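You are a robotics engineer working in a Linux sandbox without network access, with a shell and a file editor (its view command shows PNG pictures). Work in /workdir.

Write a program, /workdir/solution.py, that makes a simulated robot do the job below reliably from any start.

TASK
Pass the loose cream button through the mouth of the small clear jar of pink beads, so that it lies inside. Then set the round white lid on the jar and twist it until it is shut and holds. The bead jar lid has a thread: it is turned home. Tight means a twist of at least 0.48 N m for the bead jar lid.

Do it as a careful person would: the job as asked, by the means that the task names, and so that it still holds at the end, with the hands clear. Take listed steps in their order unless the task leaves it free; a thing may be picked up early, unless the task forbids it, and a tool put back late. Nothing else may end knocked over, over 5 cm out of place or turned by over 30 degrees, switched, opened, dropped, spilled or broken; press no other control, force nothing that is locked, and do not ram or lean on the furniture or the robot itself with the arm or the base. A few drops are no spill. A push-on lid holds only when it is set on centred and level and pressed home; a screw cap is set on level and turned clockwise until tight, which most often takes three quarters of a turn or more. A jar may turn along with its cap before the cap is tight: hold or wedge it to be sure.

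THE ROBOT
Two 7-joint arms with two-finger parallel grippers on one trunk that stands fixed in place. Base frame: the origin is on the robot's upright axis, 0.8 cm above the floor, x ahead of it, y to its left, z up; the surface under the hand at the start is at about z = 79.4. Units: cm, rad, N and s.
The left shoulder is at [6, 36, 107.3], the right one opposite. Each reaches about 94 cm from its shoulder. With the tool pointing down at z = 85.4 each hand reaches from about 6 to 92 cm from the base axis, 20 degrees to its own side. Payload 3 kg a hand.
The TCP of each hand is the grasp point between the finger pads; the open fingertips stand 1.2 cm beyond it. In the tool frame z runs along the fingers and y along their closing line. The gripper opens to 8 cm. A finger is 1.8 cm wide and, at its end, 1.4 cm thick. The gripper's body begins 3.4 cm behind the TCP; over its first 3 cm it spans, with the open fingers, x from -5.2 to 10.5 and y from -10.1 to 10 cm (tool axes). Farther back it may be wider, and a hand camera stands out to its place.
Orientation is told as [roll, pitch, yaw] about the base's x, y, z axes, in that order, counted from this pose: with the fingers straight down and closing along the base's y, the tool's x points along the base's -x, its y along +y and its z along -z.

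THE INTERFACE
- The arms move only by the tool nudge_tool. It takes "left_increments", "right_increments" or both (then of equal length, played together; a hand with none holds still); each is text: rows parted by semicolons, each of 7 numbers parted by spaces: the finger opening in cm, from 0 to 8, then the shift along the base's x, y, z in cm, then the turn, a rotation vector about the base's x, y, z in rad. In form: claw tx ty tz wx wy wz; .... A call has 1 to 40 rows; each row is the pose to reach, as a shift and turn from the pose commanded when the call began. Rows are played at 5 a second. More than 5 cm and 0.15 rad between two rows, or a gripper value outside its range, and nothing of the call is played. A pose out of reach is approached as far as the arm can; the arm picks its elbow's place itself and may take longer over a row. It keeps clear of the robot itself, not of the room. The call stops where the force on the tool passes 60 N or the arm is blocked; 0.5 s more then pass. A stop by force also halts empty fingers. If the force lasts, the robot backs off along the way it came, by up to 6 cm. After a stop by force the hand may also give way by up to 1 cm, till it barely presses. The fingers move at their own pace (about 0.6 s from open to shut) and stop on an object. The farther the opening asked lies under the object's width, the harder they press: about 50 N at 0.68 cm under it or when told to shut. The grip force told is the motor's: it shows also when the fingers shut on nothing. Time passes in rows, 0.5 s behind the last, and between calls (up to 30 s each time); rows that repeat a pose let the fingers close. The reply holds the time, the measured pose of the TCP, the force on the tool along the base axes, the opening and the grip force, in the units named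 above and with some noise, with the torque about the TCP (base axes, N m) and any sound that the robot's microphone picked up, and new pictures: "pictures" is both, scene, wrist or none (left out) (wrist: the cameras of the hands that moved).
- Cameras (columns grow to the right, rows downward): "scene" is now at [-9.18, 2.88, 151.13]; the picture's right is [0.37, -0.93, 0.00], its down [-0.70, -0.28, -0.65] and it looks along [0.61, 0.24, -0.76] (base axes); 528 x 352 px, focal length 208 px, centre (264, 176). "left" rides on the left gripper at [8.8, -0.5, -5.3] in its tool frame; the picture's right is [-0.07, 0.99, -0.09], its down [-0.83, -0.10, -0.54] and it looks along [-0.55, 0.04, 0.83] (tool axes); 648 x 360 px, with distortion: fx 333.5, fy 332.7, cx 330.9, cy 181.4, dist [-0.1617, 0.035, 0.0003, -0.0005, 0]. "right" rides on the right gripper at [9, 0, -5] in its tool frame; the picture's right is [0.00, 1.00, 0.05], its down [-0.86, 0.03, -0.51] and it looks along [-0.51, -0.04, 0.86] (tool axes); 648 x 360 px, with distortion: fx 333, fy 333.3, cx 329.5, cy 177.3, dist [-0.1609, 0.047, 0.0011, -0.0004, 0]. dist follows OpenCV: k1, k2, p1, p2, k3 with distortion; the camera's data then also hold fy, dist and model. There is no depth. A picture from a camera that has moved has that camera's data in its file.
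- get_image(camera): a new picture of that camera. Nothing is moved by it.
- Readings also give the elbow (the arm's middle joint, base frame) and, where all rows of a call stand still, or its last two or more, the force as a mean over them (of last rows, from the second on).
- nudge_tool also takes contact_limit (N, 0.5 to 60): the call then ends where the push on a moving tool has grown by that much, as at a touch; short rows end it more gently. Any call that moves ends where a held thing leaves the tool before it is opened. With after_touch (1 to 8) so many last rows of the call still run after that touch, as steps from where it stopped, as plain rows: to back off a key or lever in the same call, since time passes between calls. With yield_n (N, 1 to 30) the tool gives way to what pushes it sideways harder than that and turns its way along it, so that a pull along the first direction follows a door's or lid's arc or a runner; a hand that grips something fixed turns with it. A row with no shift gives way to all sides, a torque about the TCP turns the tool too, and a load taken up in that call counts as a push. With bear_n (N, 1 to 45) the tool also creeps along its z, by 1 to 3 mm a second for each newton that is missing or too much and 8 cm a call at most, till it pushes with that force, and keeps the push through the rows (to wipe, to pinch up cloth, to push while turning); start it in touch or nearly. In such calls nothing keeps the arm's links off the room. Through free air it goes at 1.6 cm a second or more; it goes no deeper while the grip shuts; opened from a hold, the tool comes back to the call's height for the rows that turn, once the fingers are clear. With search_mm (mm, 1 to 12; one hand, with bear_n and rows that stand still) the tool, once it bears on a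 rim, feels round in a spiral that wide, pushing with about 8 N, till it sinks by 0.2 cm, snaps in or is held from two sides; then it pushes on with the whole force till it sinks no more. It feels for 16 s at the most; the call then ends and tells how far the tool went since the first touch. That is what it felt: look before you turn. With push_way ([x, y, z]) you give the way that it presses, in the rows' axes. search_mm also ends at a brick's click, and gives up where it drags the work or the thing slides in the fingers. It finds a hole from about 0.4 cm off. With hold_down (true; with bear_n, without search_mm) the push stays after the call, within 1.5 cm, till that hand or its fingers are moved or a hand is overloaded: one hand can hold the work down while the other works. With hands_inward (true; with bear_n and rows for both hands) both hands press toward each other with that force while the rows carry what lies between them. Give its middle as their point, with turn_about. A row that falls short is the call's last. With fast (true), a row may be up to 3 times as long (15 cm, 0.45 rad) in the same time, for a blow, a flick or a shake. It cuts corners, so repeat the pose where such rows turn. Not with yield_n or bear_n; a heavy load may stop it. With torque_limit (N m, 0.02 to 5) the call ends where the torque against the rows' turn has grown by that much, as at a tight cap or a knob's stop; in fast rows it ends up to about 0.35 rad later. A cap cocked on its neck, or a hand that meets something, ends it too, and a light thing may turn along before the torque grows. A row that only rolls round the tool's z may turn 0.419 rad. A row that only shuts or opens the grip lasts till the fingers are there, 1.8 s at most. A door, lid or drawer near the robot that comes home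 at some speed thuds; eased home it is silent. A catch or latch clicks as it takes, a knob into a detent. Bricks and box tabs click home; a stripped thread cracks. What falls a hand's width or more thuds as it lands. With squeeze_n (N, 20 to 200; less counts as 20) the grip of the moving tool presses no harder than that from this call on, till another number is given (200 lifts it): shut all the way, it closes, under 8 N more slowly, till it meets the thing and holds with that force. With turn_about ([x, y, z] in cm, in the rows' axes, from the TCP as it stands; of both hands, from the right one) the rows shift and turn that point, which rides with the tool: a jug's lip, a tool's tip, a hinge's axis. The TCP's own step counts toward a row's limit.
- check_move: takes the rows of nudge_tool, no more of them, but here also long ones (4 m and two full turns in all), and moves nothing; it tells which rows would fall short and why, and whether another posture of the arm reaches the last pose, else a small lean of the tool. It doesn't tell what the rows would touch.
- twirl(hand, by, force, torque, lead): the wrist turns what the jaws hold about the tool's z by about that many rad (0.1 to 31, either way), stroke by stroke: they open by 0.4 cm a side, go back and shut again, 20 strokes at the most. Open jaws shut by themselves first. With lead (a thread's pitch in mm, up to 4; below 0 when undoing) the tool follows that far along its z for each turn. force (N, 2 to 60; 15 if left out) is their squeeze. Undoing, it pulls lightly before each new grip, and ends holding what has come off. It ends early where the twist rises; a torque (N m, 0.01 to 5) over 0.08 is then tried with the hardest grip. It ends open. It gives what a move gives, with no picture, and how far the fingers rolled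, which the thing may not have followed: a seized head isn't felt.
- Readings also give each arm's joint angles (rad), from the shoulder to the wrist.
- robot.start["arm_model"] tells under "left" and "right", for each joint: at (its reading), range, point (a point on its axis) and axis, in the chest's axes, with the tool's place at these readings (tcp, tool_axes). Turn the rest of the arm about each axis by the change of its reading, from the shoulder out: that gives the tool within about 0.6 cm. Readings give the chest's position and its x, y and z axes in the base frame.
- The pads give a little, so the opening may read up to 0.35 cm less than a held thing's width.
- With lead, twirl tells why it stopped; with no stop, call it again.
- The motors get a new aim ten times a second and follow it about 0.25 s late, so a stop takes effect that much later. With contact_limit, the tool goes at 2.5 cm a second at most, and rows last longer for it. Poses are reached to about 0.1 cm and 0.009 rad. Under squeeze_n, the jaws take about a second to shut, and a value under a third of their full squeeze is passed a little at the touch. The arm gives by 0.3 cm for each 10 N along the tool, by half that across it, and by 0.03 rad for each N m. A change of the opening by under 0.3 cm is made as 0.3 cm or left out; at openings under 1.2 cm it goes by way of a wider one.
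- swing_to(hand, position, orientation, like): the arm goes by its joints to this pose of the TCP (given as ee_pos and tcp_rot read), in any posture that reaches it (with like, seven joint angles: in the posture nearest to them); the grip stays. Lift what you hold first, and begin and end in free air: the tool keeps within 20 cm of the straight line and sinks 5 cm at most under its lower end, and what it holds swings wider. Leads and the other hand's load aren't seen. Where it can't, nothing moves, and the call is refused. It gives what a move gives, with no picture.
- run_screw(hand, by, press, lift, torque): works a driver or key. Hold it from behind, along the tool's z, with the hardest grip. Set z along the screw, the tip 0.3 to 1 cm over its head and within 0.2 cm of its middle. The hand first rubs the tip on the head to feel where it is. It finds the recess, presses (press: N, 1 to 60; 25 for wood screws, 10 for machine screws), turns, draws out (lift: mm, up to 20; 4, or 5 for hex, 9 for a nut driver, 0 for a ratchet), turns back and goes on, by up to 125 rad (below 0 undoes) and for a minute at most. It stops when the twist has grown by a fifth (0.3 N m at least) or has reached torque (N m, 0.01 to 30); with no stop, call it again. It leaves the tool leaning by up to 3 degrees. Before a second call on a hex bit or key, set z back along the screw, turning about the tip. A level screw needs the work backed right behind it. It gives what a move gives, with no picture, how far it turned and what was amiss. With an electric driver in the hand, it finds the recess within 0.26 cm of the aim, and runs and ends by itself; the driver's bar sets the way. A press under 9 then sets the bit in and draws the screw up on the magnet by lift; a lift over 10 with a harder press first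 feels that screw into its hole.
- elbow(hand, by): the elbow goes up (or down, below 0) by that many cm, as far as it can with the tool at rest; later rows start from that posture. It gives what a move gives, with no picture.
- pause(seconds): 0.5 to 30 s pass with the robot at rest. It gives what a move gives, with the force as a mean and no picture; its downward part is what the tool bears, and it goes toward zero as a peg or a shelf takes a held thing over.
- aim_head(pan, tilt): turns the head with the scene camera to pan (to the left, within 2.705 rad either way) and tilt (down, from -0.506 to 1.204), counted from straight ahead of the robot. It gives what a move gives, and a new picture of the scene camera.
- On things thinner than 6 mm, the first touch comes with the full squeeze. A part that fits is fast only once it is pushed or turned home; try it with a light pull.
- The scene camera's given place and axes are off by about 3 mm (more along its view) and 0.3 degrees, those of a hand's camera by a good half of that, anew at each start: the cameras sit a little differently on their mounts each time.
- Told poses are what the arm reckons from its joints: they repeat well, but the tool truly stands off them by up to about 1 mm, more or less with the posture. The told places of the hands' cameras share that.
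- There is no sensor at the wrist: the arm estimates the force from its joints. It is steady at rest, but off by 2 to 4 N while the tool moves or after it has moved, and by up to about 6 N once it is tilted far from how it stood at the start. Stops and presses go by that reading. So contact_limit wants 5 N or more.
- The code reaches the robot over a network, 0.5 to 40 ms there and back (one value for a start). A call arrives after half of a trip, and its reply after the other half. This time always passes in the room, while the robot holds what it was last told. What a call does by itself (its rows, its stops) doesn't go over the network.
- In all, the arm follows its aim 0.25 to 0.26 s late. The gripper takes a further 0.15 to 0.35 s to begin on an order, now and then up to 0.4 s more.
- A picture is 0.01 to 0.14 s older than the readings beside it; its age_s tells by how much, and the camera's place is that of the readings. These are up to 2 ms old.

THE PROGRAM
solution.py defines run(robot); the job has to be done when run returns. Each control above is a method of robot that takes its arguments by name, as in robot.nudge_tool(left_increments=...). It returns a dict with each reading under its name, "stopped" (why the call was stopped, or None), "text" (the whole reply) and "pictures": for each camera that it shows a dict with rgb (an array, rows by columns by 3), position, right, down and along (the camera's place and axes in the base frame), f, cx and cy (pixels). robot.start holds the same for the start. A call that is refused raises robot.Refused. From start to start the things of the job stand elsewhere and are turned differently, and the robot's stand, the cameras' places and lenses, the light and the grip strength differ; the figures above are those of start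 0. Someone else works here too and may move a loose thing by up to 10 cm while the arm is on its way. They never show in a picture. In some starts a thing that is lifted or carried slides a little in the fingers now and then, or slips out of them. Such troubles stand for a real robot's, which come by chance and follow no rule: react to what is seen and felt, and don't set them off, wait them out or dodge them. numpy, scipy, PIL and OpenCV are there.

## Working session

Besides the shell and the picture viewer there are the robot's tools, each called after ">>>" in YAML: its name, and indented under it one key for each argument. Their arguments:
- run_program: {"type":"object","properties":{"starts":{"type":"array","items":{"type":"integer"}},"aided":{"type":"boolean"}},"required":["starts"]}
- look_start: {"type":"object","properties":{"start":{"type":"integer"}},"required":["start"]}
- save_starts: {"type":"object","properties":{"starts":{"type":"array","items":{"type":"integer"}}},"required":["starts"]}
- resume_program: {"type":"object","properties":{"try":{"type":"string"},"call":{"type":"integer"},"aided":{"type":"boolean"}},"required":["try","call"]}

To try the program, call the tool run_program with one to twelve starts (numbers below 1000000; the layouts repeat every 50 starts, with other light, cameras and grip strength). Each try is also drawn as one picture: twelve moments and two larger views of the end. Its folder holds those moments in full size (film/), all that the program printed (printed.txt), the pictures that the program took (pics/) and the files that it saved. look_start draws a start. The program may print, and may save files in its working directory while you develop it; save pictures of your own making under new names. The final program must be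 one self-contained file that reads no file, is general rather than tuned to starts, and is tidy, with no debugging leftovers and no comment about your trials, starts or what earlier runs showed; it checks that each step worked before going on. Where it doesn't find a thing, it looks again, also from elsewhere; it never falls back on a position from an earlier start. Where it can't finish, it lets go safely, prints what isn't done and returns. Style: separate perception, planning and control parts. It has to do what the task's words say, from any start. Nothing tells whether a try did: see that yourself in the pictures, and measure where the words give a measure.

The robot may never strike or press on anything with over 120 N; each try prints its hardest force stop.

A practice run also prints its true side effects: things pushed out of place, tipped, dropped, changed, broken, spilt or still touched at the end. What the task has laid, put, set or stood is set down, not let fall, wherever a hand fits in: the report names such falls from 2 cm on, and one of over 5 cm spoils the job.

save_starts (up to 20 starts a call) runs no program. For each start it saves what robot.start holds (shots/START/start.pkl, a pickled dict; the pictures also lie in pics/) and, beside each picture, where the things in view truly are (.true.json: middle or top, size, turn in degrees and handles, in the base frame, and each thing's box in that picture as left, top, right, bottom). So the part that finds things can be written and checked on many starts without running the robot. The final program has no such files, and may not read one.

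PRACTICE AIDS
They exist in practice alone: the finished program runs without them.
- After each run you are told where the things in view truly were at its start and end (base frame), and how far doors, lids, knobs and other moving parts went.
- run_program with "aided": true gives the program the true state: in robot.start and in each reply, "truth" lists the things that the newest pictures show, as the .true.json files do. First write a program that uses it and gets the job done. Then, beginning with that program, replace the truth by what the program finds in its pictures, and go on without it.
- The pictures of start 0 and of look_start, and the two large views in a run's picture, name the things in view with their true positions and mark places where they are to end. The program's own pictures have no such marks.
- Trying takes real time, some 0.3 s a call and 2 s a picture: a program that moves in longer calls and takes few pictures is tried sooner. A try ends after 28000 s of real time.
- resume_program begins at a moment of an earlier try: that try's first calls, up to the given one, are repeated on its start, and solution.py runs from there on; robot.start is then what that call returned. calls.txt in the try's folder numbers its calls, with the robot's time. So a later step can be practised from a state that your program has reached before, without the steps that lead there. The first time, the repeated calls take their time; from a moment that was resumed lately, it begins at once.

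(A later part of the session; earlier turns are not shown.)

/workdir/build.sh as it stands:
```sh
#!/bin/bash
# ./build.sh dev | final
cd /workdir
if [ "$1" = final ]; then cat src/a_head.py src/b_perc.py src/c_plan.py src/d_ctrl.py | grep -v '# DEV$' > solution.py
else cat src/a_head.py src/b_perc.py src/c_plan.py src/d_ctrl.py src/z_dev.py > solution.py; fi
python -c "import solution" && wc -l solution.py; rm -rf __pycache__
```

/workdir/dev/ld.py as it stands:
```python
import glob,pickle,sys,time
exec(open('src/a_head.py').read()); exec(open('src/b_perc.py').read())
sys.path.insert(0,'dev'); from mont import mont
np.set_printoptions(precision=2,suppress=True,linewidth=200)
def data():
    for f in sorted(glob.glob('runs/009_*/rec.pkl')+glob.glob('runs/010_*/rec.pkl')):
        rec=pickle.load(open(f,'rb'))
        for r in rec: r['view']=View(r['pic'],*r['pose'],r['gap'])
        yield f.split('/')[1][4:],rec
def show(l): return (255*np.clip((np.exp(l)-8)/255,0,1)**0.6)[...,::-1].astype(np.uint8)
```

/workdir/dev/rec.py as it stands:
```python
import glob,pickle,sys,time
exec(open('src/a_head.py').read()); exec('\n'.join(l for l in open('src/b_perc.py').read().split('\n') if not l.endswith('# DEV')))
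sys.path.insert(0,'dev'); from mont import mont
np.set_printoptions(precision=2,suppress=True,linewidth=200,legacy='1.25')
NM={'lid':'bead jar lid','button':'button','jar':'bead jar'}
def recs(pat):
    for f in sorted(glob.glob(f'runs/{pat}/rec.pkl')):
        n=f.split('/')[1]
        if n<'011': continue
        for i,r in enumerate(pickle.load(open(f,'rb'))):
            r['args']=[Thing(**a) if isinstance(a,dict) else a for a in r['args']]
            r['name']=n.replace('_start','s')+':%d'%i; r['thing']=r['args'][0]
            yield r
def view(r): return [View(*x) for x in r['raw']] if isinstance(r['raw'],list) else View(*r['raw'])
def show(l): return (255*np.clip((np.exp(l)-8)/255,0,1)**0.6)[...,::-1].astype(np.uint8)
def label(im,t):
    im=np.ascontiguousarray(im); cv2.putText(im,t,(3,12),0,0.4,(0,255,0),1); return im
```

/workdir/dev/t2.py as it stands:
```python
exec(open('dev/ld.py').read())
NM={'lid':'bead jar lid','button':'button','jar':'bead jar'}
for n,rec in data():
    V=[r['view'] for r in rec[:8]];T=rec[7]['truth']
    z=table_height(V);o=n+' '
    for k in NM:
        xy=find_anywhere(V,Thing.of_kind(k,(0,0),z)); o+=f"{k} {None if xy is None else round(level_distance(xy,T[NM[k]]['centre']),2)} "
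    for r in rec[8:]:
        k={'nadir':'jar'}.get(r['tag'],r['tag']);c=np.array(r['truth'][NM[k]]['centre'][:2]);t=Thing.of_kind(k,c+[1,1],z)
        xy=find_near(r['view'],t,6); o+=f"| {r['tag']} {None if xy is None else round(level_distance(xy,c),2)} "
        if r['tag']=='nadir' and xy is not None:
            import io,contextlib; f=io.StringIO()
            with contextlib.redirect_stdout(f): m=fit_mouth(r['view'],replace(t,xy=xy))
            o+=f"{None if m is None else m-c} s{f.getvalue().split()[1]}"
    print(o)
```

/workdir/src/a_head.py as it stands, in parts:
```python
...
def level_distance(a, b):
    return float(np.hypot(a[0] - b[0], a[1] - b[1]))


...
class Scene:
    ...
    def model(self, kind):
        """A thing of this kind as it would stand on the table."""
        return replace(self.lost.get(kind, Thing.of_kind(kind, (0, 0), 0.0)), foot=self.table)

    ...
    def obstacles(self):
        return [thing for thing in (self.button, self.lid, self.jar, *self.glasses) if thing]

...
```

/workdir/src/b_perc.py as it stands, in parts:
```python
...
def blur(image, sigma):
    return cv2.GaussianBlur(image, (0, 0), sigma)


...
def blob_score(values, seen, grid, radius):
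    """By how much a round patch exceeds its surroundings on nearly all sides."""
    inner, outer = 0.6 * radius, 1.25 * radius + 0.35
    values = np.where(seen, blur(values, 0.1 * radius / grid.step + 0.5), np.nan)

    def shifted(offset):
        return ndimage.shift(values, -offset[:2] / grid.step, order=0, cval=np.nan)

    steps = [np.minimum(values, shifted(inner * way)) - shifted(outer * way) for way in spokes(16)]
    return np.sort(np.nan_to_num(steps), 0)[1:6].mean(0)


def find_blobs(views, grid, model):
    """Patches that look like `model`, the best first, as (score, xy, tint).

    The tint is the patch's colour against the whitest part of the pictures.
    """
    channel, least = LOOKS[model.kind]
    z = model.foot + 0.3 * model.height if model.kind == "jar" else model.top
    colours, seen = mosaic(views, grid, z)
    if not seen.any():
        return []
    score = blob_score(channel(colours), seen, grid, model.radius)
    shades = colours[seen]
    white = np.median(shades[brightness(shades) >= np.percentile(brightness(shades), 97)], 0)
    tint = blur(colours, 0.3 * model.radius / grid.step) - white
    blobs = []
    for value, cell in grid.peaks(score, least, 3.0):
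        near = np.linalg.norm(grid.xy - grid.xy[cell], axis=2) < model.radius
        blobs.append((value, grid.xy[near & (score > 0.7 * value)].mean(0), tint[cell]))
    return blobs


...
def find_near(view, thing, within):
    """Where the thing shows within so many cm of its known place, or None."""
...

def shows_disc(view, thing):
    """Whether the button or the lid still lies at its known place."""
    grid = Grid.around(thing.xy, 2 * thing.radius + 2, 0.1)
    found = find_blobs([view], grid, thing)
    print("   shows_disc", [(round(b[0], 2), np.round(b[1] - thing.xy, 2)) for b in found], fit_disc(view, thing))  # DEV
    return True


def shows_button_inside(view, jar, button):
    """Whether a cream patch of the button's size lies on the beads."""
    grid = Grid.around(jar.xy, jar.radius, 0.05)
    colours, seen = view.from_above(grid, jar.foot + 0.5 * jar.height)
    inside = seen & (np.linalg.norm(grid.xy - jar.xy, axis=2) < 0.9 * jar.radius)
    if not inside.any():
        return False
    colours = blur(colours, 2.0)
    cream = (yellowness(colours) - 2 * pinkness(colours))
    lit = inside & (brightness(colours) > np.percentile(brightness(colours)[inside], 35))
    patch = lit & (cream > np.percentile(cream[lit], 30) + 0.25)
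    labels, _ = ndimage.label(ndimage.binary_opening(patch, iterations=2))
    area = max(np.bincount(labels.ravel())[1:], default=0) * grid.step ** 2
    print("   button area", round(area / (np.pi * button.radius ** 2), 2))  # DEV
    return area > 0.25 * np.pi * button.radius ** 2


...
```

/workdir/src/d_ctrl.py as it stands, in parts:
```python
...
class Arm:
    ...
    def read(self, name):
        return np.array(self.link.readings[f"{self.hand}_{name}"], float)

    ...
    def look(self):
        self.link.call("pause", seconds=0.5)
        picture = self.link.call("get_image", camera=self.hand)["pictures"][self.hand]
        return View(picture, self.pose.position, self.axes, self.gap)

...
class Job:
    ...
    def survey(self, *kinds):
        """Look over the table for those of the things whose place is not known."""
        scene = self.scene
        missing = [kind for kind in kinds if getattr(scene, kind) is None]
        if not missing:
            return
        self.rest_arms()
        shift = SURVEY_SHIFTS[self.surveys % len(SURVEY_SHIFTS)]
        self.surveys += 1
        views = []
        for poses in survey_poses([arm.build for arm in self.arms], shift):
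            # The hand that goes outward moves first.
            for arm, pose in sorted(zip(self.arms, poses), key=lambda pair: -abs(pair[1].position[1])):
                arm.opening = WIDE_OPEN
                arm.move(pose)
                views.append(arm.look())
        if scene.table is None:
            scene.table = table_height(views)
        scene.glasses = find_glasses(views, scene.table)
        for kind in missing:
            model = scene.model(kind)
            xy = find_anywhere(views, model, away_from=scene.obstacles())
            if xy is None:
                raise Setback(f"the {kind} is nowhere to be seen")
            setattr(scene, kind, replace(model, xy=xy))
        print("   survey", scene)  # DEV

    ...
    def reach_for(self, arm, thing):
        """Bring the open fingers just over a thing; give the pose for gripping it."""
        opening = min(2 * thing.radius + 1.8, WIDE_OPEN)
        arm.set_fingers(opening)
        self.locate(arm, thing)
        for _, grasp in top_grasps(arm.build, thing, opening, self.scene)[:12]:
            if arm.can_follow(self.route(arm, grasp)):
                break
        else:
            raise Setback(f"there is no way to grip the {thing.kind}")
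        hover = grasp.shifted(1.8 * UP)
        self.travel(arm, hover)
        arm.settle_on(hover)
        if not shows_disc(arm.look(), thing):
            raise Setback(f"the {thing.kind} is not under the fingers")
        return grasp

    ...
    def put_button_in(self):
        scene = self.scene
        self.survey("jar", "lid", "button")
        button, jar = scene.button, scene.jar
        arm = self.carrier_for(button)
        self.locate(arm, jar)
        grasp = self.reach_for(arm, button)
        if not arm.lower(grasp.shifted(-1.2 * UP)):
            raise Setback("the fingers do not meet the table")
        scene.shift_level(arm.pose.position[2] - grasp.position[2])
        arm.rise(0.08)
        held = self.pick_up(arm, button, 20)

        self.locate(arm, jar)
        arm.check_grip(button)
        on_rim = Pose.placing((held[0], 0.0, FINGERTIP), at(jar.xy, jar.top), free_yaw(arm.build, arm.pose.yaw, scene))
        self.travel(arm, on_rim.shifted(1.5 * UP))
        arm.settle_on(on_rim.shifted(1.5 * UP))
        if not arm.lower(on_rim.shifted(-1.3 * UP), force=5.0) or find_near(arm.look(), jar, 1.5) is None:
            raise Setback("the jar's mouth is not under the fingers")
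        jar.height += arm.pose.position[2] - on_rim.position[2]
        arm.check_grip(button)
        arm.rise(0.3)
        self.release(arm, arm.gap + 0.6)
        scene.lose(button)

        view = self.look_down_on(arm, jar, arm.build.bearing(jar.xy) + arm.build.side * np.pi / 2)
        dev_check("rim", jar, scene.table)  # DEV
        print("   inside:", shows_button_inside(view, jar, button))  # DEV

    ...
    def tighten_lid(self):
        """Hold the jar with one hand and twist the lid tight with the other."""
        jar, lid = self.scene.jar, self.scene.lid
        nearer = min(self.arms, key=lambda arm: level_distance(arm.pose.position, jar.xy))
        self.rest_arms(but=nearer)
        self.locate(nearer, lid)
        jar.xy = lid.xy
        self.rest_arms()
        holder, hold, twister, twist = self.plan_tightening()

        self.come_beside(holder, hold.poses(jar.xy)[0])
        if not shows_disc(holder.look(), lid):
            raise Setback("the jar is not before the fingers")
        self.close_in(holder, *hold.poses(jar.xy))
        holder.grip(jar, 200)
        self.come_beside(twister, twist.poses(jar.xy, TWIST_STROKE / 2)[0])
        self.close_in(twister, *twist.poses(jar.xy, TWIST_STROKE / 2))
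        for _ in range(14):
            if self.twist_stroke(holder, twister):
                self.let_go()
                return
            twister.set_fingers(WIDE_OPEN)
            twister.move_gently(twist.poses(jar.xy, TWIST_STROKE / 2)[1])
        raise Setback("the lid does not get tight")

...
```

View /workdir/view/a.png

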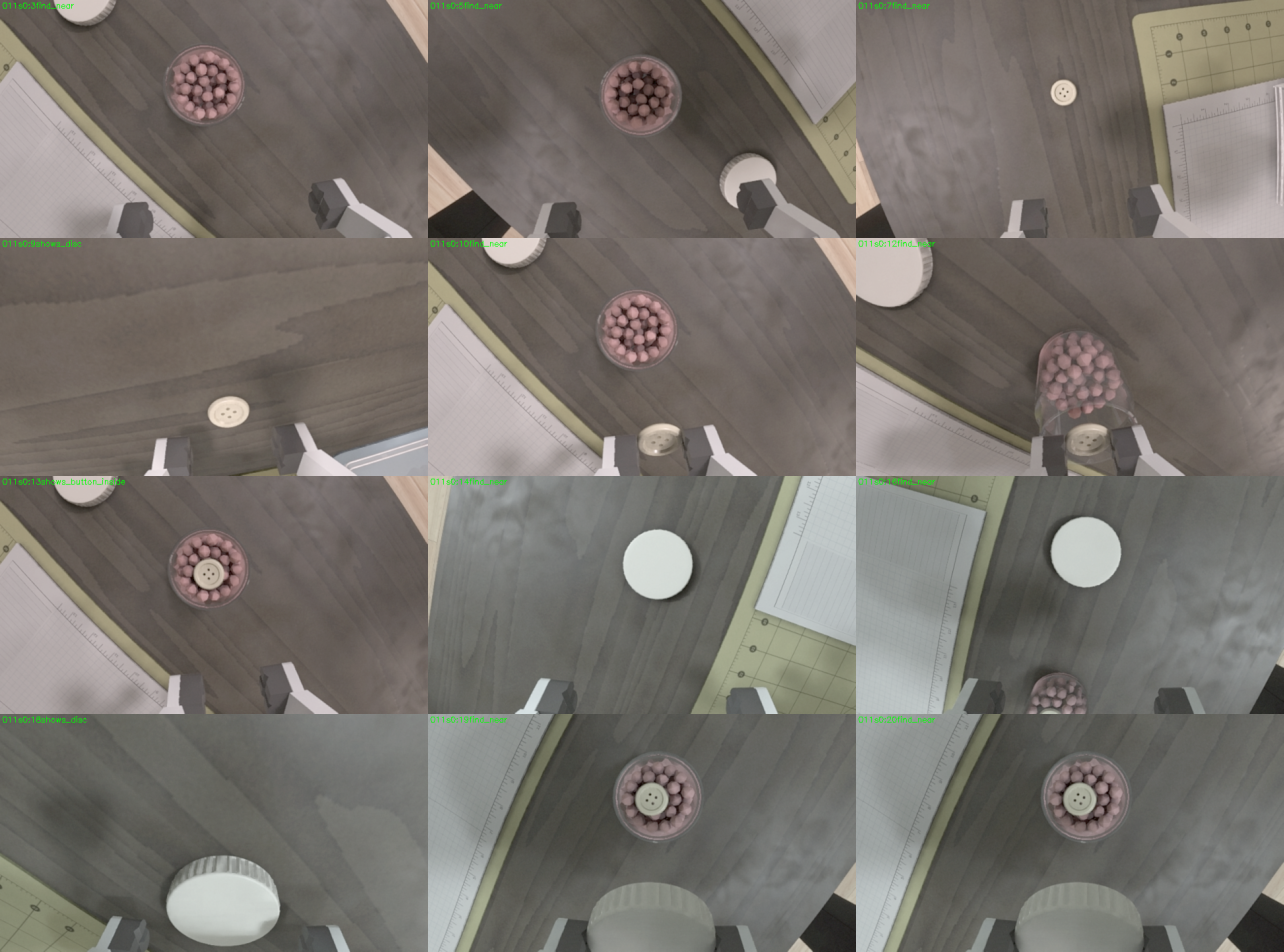

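```bash
cd /workdir && python - <<'E'
p='/workdir/src/b_perc.py'
s=open(p).read()
s=s.replace('''    values = np.where(seen, blur(values, 0.1 * radius / grid.step + 0.5), np.nan)
''','''    values = np.where(seen, values, np.nan)
''')
s=s.replace('''    score = blob_score(channel(colours), seen, grid, model.radius)
''','''    values = blur(channel(colours), 0.1 * model.radius / grid.step + 0.5)
    if model.kind == "jar":  # The button may lie on the beads.
        cover = cv2.getStructuringElement(cv2.MORPH_ELLIPSE, (2 * int(1.6 / grid.step) + 1,) * 2)
        values = cv2.morphologyEx(values, cv2.MORPH_CLOSE, cover)
    score = blob_score(values, seen, grid, model.radius)
''')
a=s.index('def shows_disc('); b=s.index('def shows_button_inside(')
s=s[:a]+'''def shows_in_place(view, thing, tolerance):
    """Whether a thing is still at its known place."""
    xy = find_near(view, thing, tolerance + 1.0)
    print("   in place", thing.kind, None if xy is None else xy - thing.xy)  # DEV
    return xy is not None and level_distance(xy, thing.xy) < tolerance


'''+s[b:]
open(p,'w').write(s)
p='/workdir/src/d_ctrl.py'
s=open(p).read()
s=s.replace("if not shows_disc(arm.look(), thing):","if not shows_in_place(arm.look(), thing, 0.8):")
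s=s.replace("if not shows_disc(holder.look(), lid):","if not shows_in_place(holder.look(), lid, 1.0):")
s=s.replace("or find_near(arm.look(), jar, 1.5) is None:","or not shows_in_place(arm.look(), jar, 1.5):")
s=s.replace('print("   survey", scene)  # DEV','print("   survey", round(scene.table, 2), [(t.kind, t.xy) for t in scene.obstacles()])  # DEV')
open(p,'w').write(s)
E
cat > dev/t5.py <<'E'
exec(open('dev/rec.py').read())
pat=sys.argv[1]; kinds=sys.argv[2].split(',')
for r in recs(pat):
    t=r['thing']
    if t.kind not in kinds or r['f'] not in('find_near','find_anywhere'): continue
    xy=globals()[r['f']](view(r),*r['args'])
    c=r['truth'].get(NM[t.kind],{}).get('centre',t.xy)[:2]
    print(r['name'],r['f'][5:],t.kind,'was',None if r['result'] is None else r['result']-c,'now',None if xy is None else xy-c)
E
python dev/t5.py '011*' jar; python dev/t2.py
```

```text
011s0:0 anywhere jar was [0.07 0.37] now [0.06 0.37]
011s0:3 near jar was [0.01 0.25] now [0.01 0.26]
011s0:5 near jar was [-0.15 -0.39] now [-0.14 -0.39]
011s0:10 near jar was [0.06 0.36] now [0.07 0.35]
011s0:12 near jar was [0.22 0.26] now [0.26 0.41]
011s0:19 near jar was None now [-0.23 -0.05]
011s0:20 near jar was None now [-0.23 -0.05]
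011s0:21 near jar was [-0.78 -0.69] now [-0.26 -0.14]
011s0:22 near jar was None now [0.04 0.13]
011s0:23 near jar was None now [0.04 0.13]
011s0:24 near jar was [-0.66 -0.61] now [-0.12 -0.04]
011s0:25 near jar was None now [0.02 0.14]
011s0:26 near jar was None now [0.02 0.14]
011s0:27 anywhere jar was [-0.2  0.4] now [-0.05  0.18]
011s0:31 near jar was None now [-0.2  -0.19]
011s0:32 near jar was None now [-0.2  -0.19]
011s0:33 near jar was [-0.63 -0.75] now [-0.18 -0.2 ]
011s0:34 near jar was None now [-0.02  0.18]
011s0:35 near jar was None now [-0.02  0.18]
011s0:36 near jar was [-0.66 -0.62] now [-0.11 -0.05]
011s0:37 near jar was None now [-0.03  0.14]
011s0:38 near jar was None now [-0.03  0.14]
011s0:39 anywhere jar was [-0.91  0.47] now [-0.2   0.27]
011s0:43 near jar was None now [ 0.05 -0.15]
011s0:44 near jar was None now [ 0.05 -0.15]
011s0:45 near jar was [-0.55 -0.72] now [-0.08 -0.2 ]
011s0:46 near jar was None now [-0.08  0.17]
011s0:47 near jar was None now [-0.08  0.17]
011s0:48 near jar was [-0.71 -0.58] now [-0.12 -0.07]
011s0:49 near jar was None now [0.   0.11]
011s0:50 near jar was None now [0.   0.11]
011s0:51 anywhere jar was [ 18.7  -48.06] now [-0.1   0.23]
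011s0:55 near jar was None now None
011s0:56 near jar was None now None
011s0:57 near jar was None now None
011s0:58 near jar was [ 15.75 -55.11] now [ 15.7  -54.67]
011s0:59 near jar was [ 16.19 -56.44] now None
011s0:60 near jar was [ 16.28 -56.58] now [ 17.23 -58.02]
011s0:62 anywhere jar was [-0.21  0.26] now [-0.08  0.16]
011s0:66 near jar was None now [-0.18 -0.15]
011s0:67 near jar was None now [-0.18 -0.15]
011s0:68 near jar was [-0.66 -0.72] now [-0.18 -0.19]
011s0:69 near jar was None now [0.02 0.2 ]
011s0:70 near jar was None now [0.02 0.2 ]
011s0:71 near jar was [-0.73 -0.53] now [-0.13 -0.04]
011s0:72 near jar was None now [0.01 0.11]
011s0:73 near jar was None now [0.01 0.11]
start13 lid 0.44 button 0.33 jar 0.4 | button 0.44 | lid 0.39 | jar 0.05 | jar 0.16 | nadir 0.24 [-0.01  0.21] s0.5| jar 0.04 | nadir 0.44 [ 0.15 -0.26] s0.51
start2 lid 0.31 button 0.2 jar 0.32 | button 0.19 | lid 0.08 | jar 0.75 | jar 0.38 | nadir 0.11 [-0.02 -0.07] s0.52| jar 0.44 | nadir 0.07 [ 0.04 -0.09] s0.58
start4 lid 0.48 button 0.29 jar 0.39 | button 0.14 | lid 0.27 | jar 0.46 | jar 0.29 | nadir 0.45 [0.14 0.18] s0.45| jar 0.6 | nadir 0.31 [-0.23 -0.14] s0.43
start7 lid 0.57 button 0.28 jar 0.13 | button 0.27 | lid 0.43 | jar 0.64 | jar 0.24 | nadir 0.33 [-0.11  0.15] s0.49| jar 0.11 | nadir 0.25 [ 0.02 -0.19] s0.58
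start1 lid 0.2 button 0.1 jar 0.14 | button 0.27 | lid 0.02 | jar 0.22 | jar 0.31 | nadir 0.42 [ 0.23 -0.12] s0.33| jar 0.24 | nadir 0.05 [-0.05 -0.06] s0.41
start17 lid 0.34 button 0.15 jar 0.17 | button 0.12 | lid 0.3 | jar 0.09 | jar 0.27 | nadir 0.26 [0.12 0.11] s0.51| jar 0.16 | nadir 0.12 [-0.11 -0.07] s0.56
start18 lid 0.26 button 0.11 jar 0.45 | button 0.23 | lid 0.21 | jar 0.47 | jar 0.4 | nadir 0.38 [0.27 0.08] s0.38| jar 0.17 | nadir 0.3 [-0.29 -0.07] s0.49
start3 lid 0.18 button 0.07 jar 0.08 | button 0.16 | lid 0.41 | jar 0.33 | jar 0.32 | nadir 0.27 [-0.14 -0.09] s0.5| jar 0.28 | nadir 0.3 [0.16 0.17] s0.6
start30 lid 0.23 button 0.27 jar 0.17 | button 0.11 | lid 0.14 | jar 0.05 | jar 0.01 | nadir 0.04 [0.17 0.09] s0.23| jar 0.05 | nadir 0.09 [0.16 0.08] s0.23
start5 lid 0.42 button 0.45 jar 0.09 | button 0.48 | lid 0.14 | jar 0.61 | jar 0.36 | nadir 0.19 [0.01 0.14] s0.49| jar 0.26 | nadir 0.26 [-0.14  0.02] s0.58
start6 lid 0.22 button 0.09 jar 0.15 | button 0.12 | lid 0.08 | jar 0.27 | jar 0.21 | nadir 0.09 [ 0.   -0.03] s0.52| jar 0.33 | nadir 0.11 [ 0.14 -0.  ] s0.6
start9 lid 0.31 button 0.25 jar 0.0 | button 0.25 | lid 0.4 | jar 0.11 | jar 0.17 | nadir 0.08 [0.09 0.03] s0.3| jar 0.49 | nadir 0.17 [-0.01 -0.07] s0.31
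```

```bash
cd /workdir && ./build.sh dev
```

```text
1185 solution.py
```

>>> run_program:
  starts: [0]
  aided: true

```text
start 0: the program ran to its end; ended at 280 s after 166 calls; force stops 0; side effects: none; picture: runs/012_start0/film.png
truly, at the start (base frame, cm): button middle [60.6, 32.0, 79.6], turned -43.0 degrees; bead jar top [59.5, -2.3, 79.8], turned 10.0 degrees; bead jar middle [59.5, -2.3, 82.9], turned 10.0 degrees; bead jar lid middle [62.2, -15.8, 80.0], turned -39.0 degrees; round greeting stamp middle [80.6, -38.3, 80.2], turned 93.0 degrees; stamp positioner lid middle [80.2, -39.9, 80.6], turned to -0.0 degrees (shut 0.0, open 174.0); stamp positioner middle [81.1, -39.9, 80.0], turned -87.0 degrees; tumbler middle [44.9, 48.5, 84.2], turned -22.0 degrees; red ink pad lid middle [78.0, -57.8, 81.0], turned to -0.0 degrees (shut 0.0, open 118.0)
truly, at the end (base frame, cm): button middle [59.6, -1.9, 82.7], turned 2.0 degrees; bead jar top [59.2, -2.2, 79.8], turned 4.0 degrees; bead jar middle [59.2, -2.2, 82.9], turned 4.0 degrees; tumbler middle [44.9, 48.5, 84.2], turned -22.0 degrees
truly, parts that move: stamp positioner lid turns from 0 (shut) to 174 (open) degrees: -0 at the start, -0 to -0 on the way, -0 at the end; red ink pad lid turns from 0 (shut) to 118 (open) degrees: -0 at the start, -0 to -0 on the way, -0 at the end; month stamp case spine turns from 0 (shut) to 90 (open) degrees: -0 at the start, -0 to -0 on the way, -0 at the end; tea stamp case lid turns from 0 (shut) to 90 (open) degrees: -0 at the start, -0 to -0 on the way, -0 at the end; tea stamp case sleeve turns from 0 (shut) to 5 (open) degrees: -0 at the start, -0 to -0 on the way, -0 at the end; month stamp case lid turns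 from 0 (shut) to 90 (open) degrees: -0 at the start, -0 to -0 on the way, -0 at the end; tea stamp case spine turns from 0 (shut) to 90 (open) degrees: -0 at the start, -0 to -0 on the way, -0 at the end; garden stamp case spine turns from 0 (shut) to 90 (open) degrees: 90 at the start, 90 to 90 on the way, 90 at the end
   survey 79.61 [('button', array([60.62, 32.06])), ('lid', array([ 61.93, -15.28])), ('jar', array([59.53, -1.92])), ('glass', array([45.2, 48.6]))]
   mouth 0.42 [0.07 0.01]
   mouth 0.46 [0.12 0.15]
   locate jar err [0.04 0.02] dia 5.3 [5.5, 5.5, 7.0] z 79.61 86.29 [79.4, 86.4] [0.25 0.1 ]
   locate button err [-0.04 -0.04] dia 2.17 [2.3, 2.3, 0.4] z 79.61 79.94 [79.4, 79.8] [0.25 0.1 ]
   in place button None
Setback in putting the button into the jar: the button is not under the fingers
   mouth 0.44 [ 0.07 -0.11]
   locate jar err [ 0.06 -0.03] dia 5.3 [5.5, 5.5, 7.0] z 79.61 86.29 [79.4, 86.4] [0.25 0.1 ]
   locate button err [-0.03  0.04] dia 2.17 [2.3, 2.3, 0.4] z 79.61 79.94 [79.4, 79.8] [0.25 0.1 ]
   in place button [-0.03  0.02]
   mouth 0.44 [ 0.09 -0.12]
   locate jar err [0.03 0.01] dia 5.3 [5.5, 5.5, 7.0] z 79.43 86.11 [79.4, 86.4] [0.25 0.1 ]
   in place jar [0.25 0.4 ]
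   rim jar err [0.03 0.01] dia 5.3 [5.5, 5.5, 7.0] z 79.43 86.39 [79.4, 86.4] 79.42999999999999
   button area 0.95
   inside: True
   ok: putting the button into the jar 122.6
   locate lid err [-0.12  0.03] dia 5.62 [5.5, 5.5, 1.3] z 79.43 80.65 [79.4, 80.7] [-0.1   0.09]
   in place lid [0.05 0.13]
   mouth 0.51 [ 0.17 -0.01]
   locate jar err [-0.03  0.03] dia 5.5 [5.5, 5.5, 7.0] z 79.43 86.39 [79.4, 86.4] [-0.1   0.09]
   hop [0. 0. 0.] [-0.04  0.02 -0.61]
   lid below rim 0.62
   ok: setting the lid on the jar 180.4
   stroke [ 0.05  0.09 -0.2 ] [ 1.1 -0.9 15.1] [-0.02  0.13  0.  ]
   stroke [-0.04  0.11 -0.17] [ 1.4 -1.4 12.3] [0.02 0.1  0.1 ]
   lid below rim 0.94
   ok: turning the lid home 216.1
   locate lid err [-0.13 -0.02] dia 5.63 [5.5, 5.5, 1.3] z 85.46 86.72 [85.4, 86.7] [-0.1   0.09]
   plan 1.91 left SideGrasp(yaw=1.5707963267948966, lean=1.22, short=0.5, z=83.78750000000001) SideGrasp(yaw=1.5707963267948966, lean=-0.8, short=0.25, z=86.53750000000001)
   in place lid [0.05 0.4 ]
   twist 0.03 [0.14 0.15] [ 3.4 -0.2  0.3] 5.36 5.37
   twist 0.06 [0.11 0.14] [ 3.3 -0.4 -0.1] 5.36 5.37
   twist 0.09 [0.15 0.1 ] [3.3 0.8 0.6] 5.36 5.37
   twist 0.12 [0.63 0.49] [3.6 1.2 0.7] 5.36 5.37
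   twist 0.132 [0.81 0.74] [3.2 0.9 0.3] 5.36 5.37
   twist 0.144 [0.98 0.88] [3.2 1.  0.4] 5.36 5.37
The lid is tightened with 0.88 N m.
   ok: tightening the lid 270.9
   ok: taking the hands away 279.7
The job is done.
```

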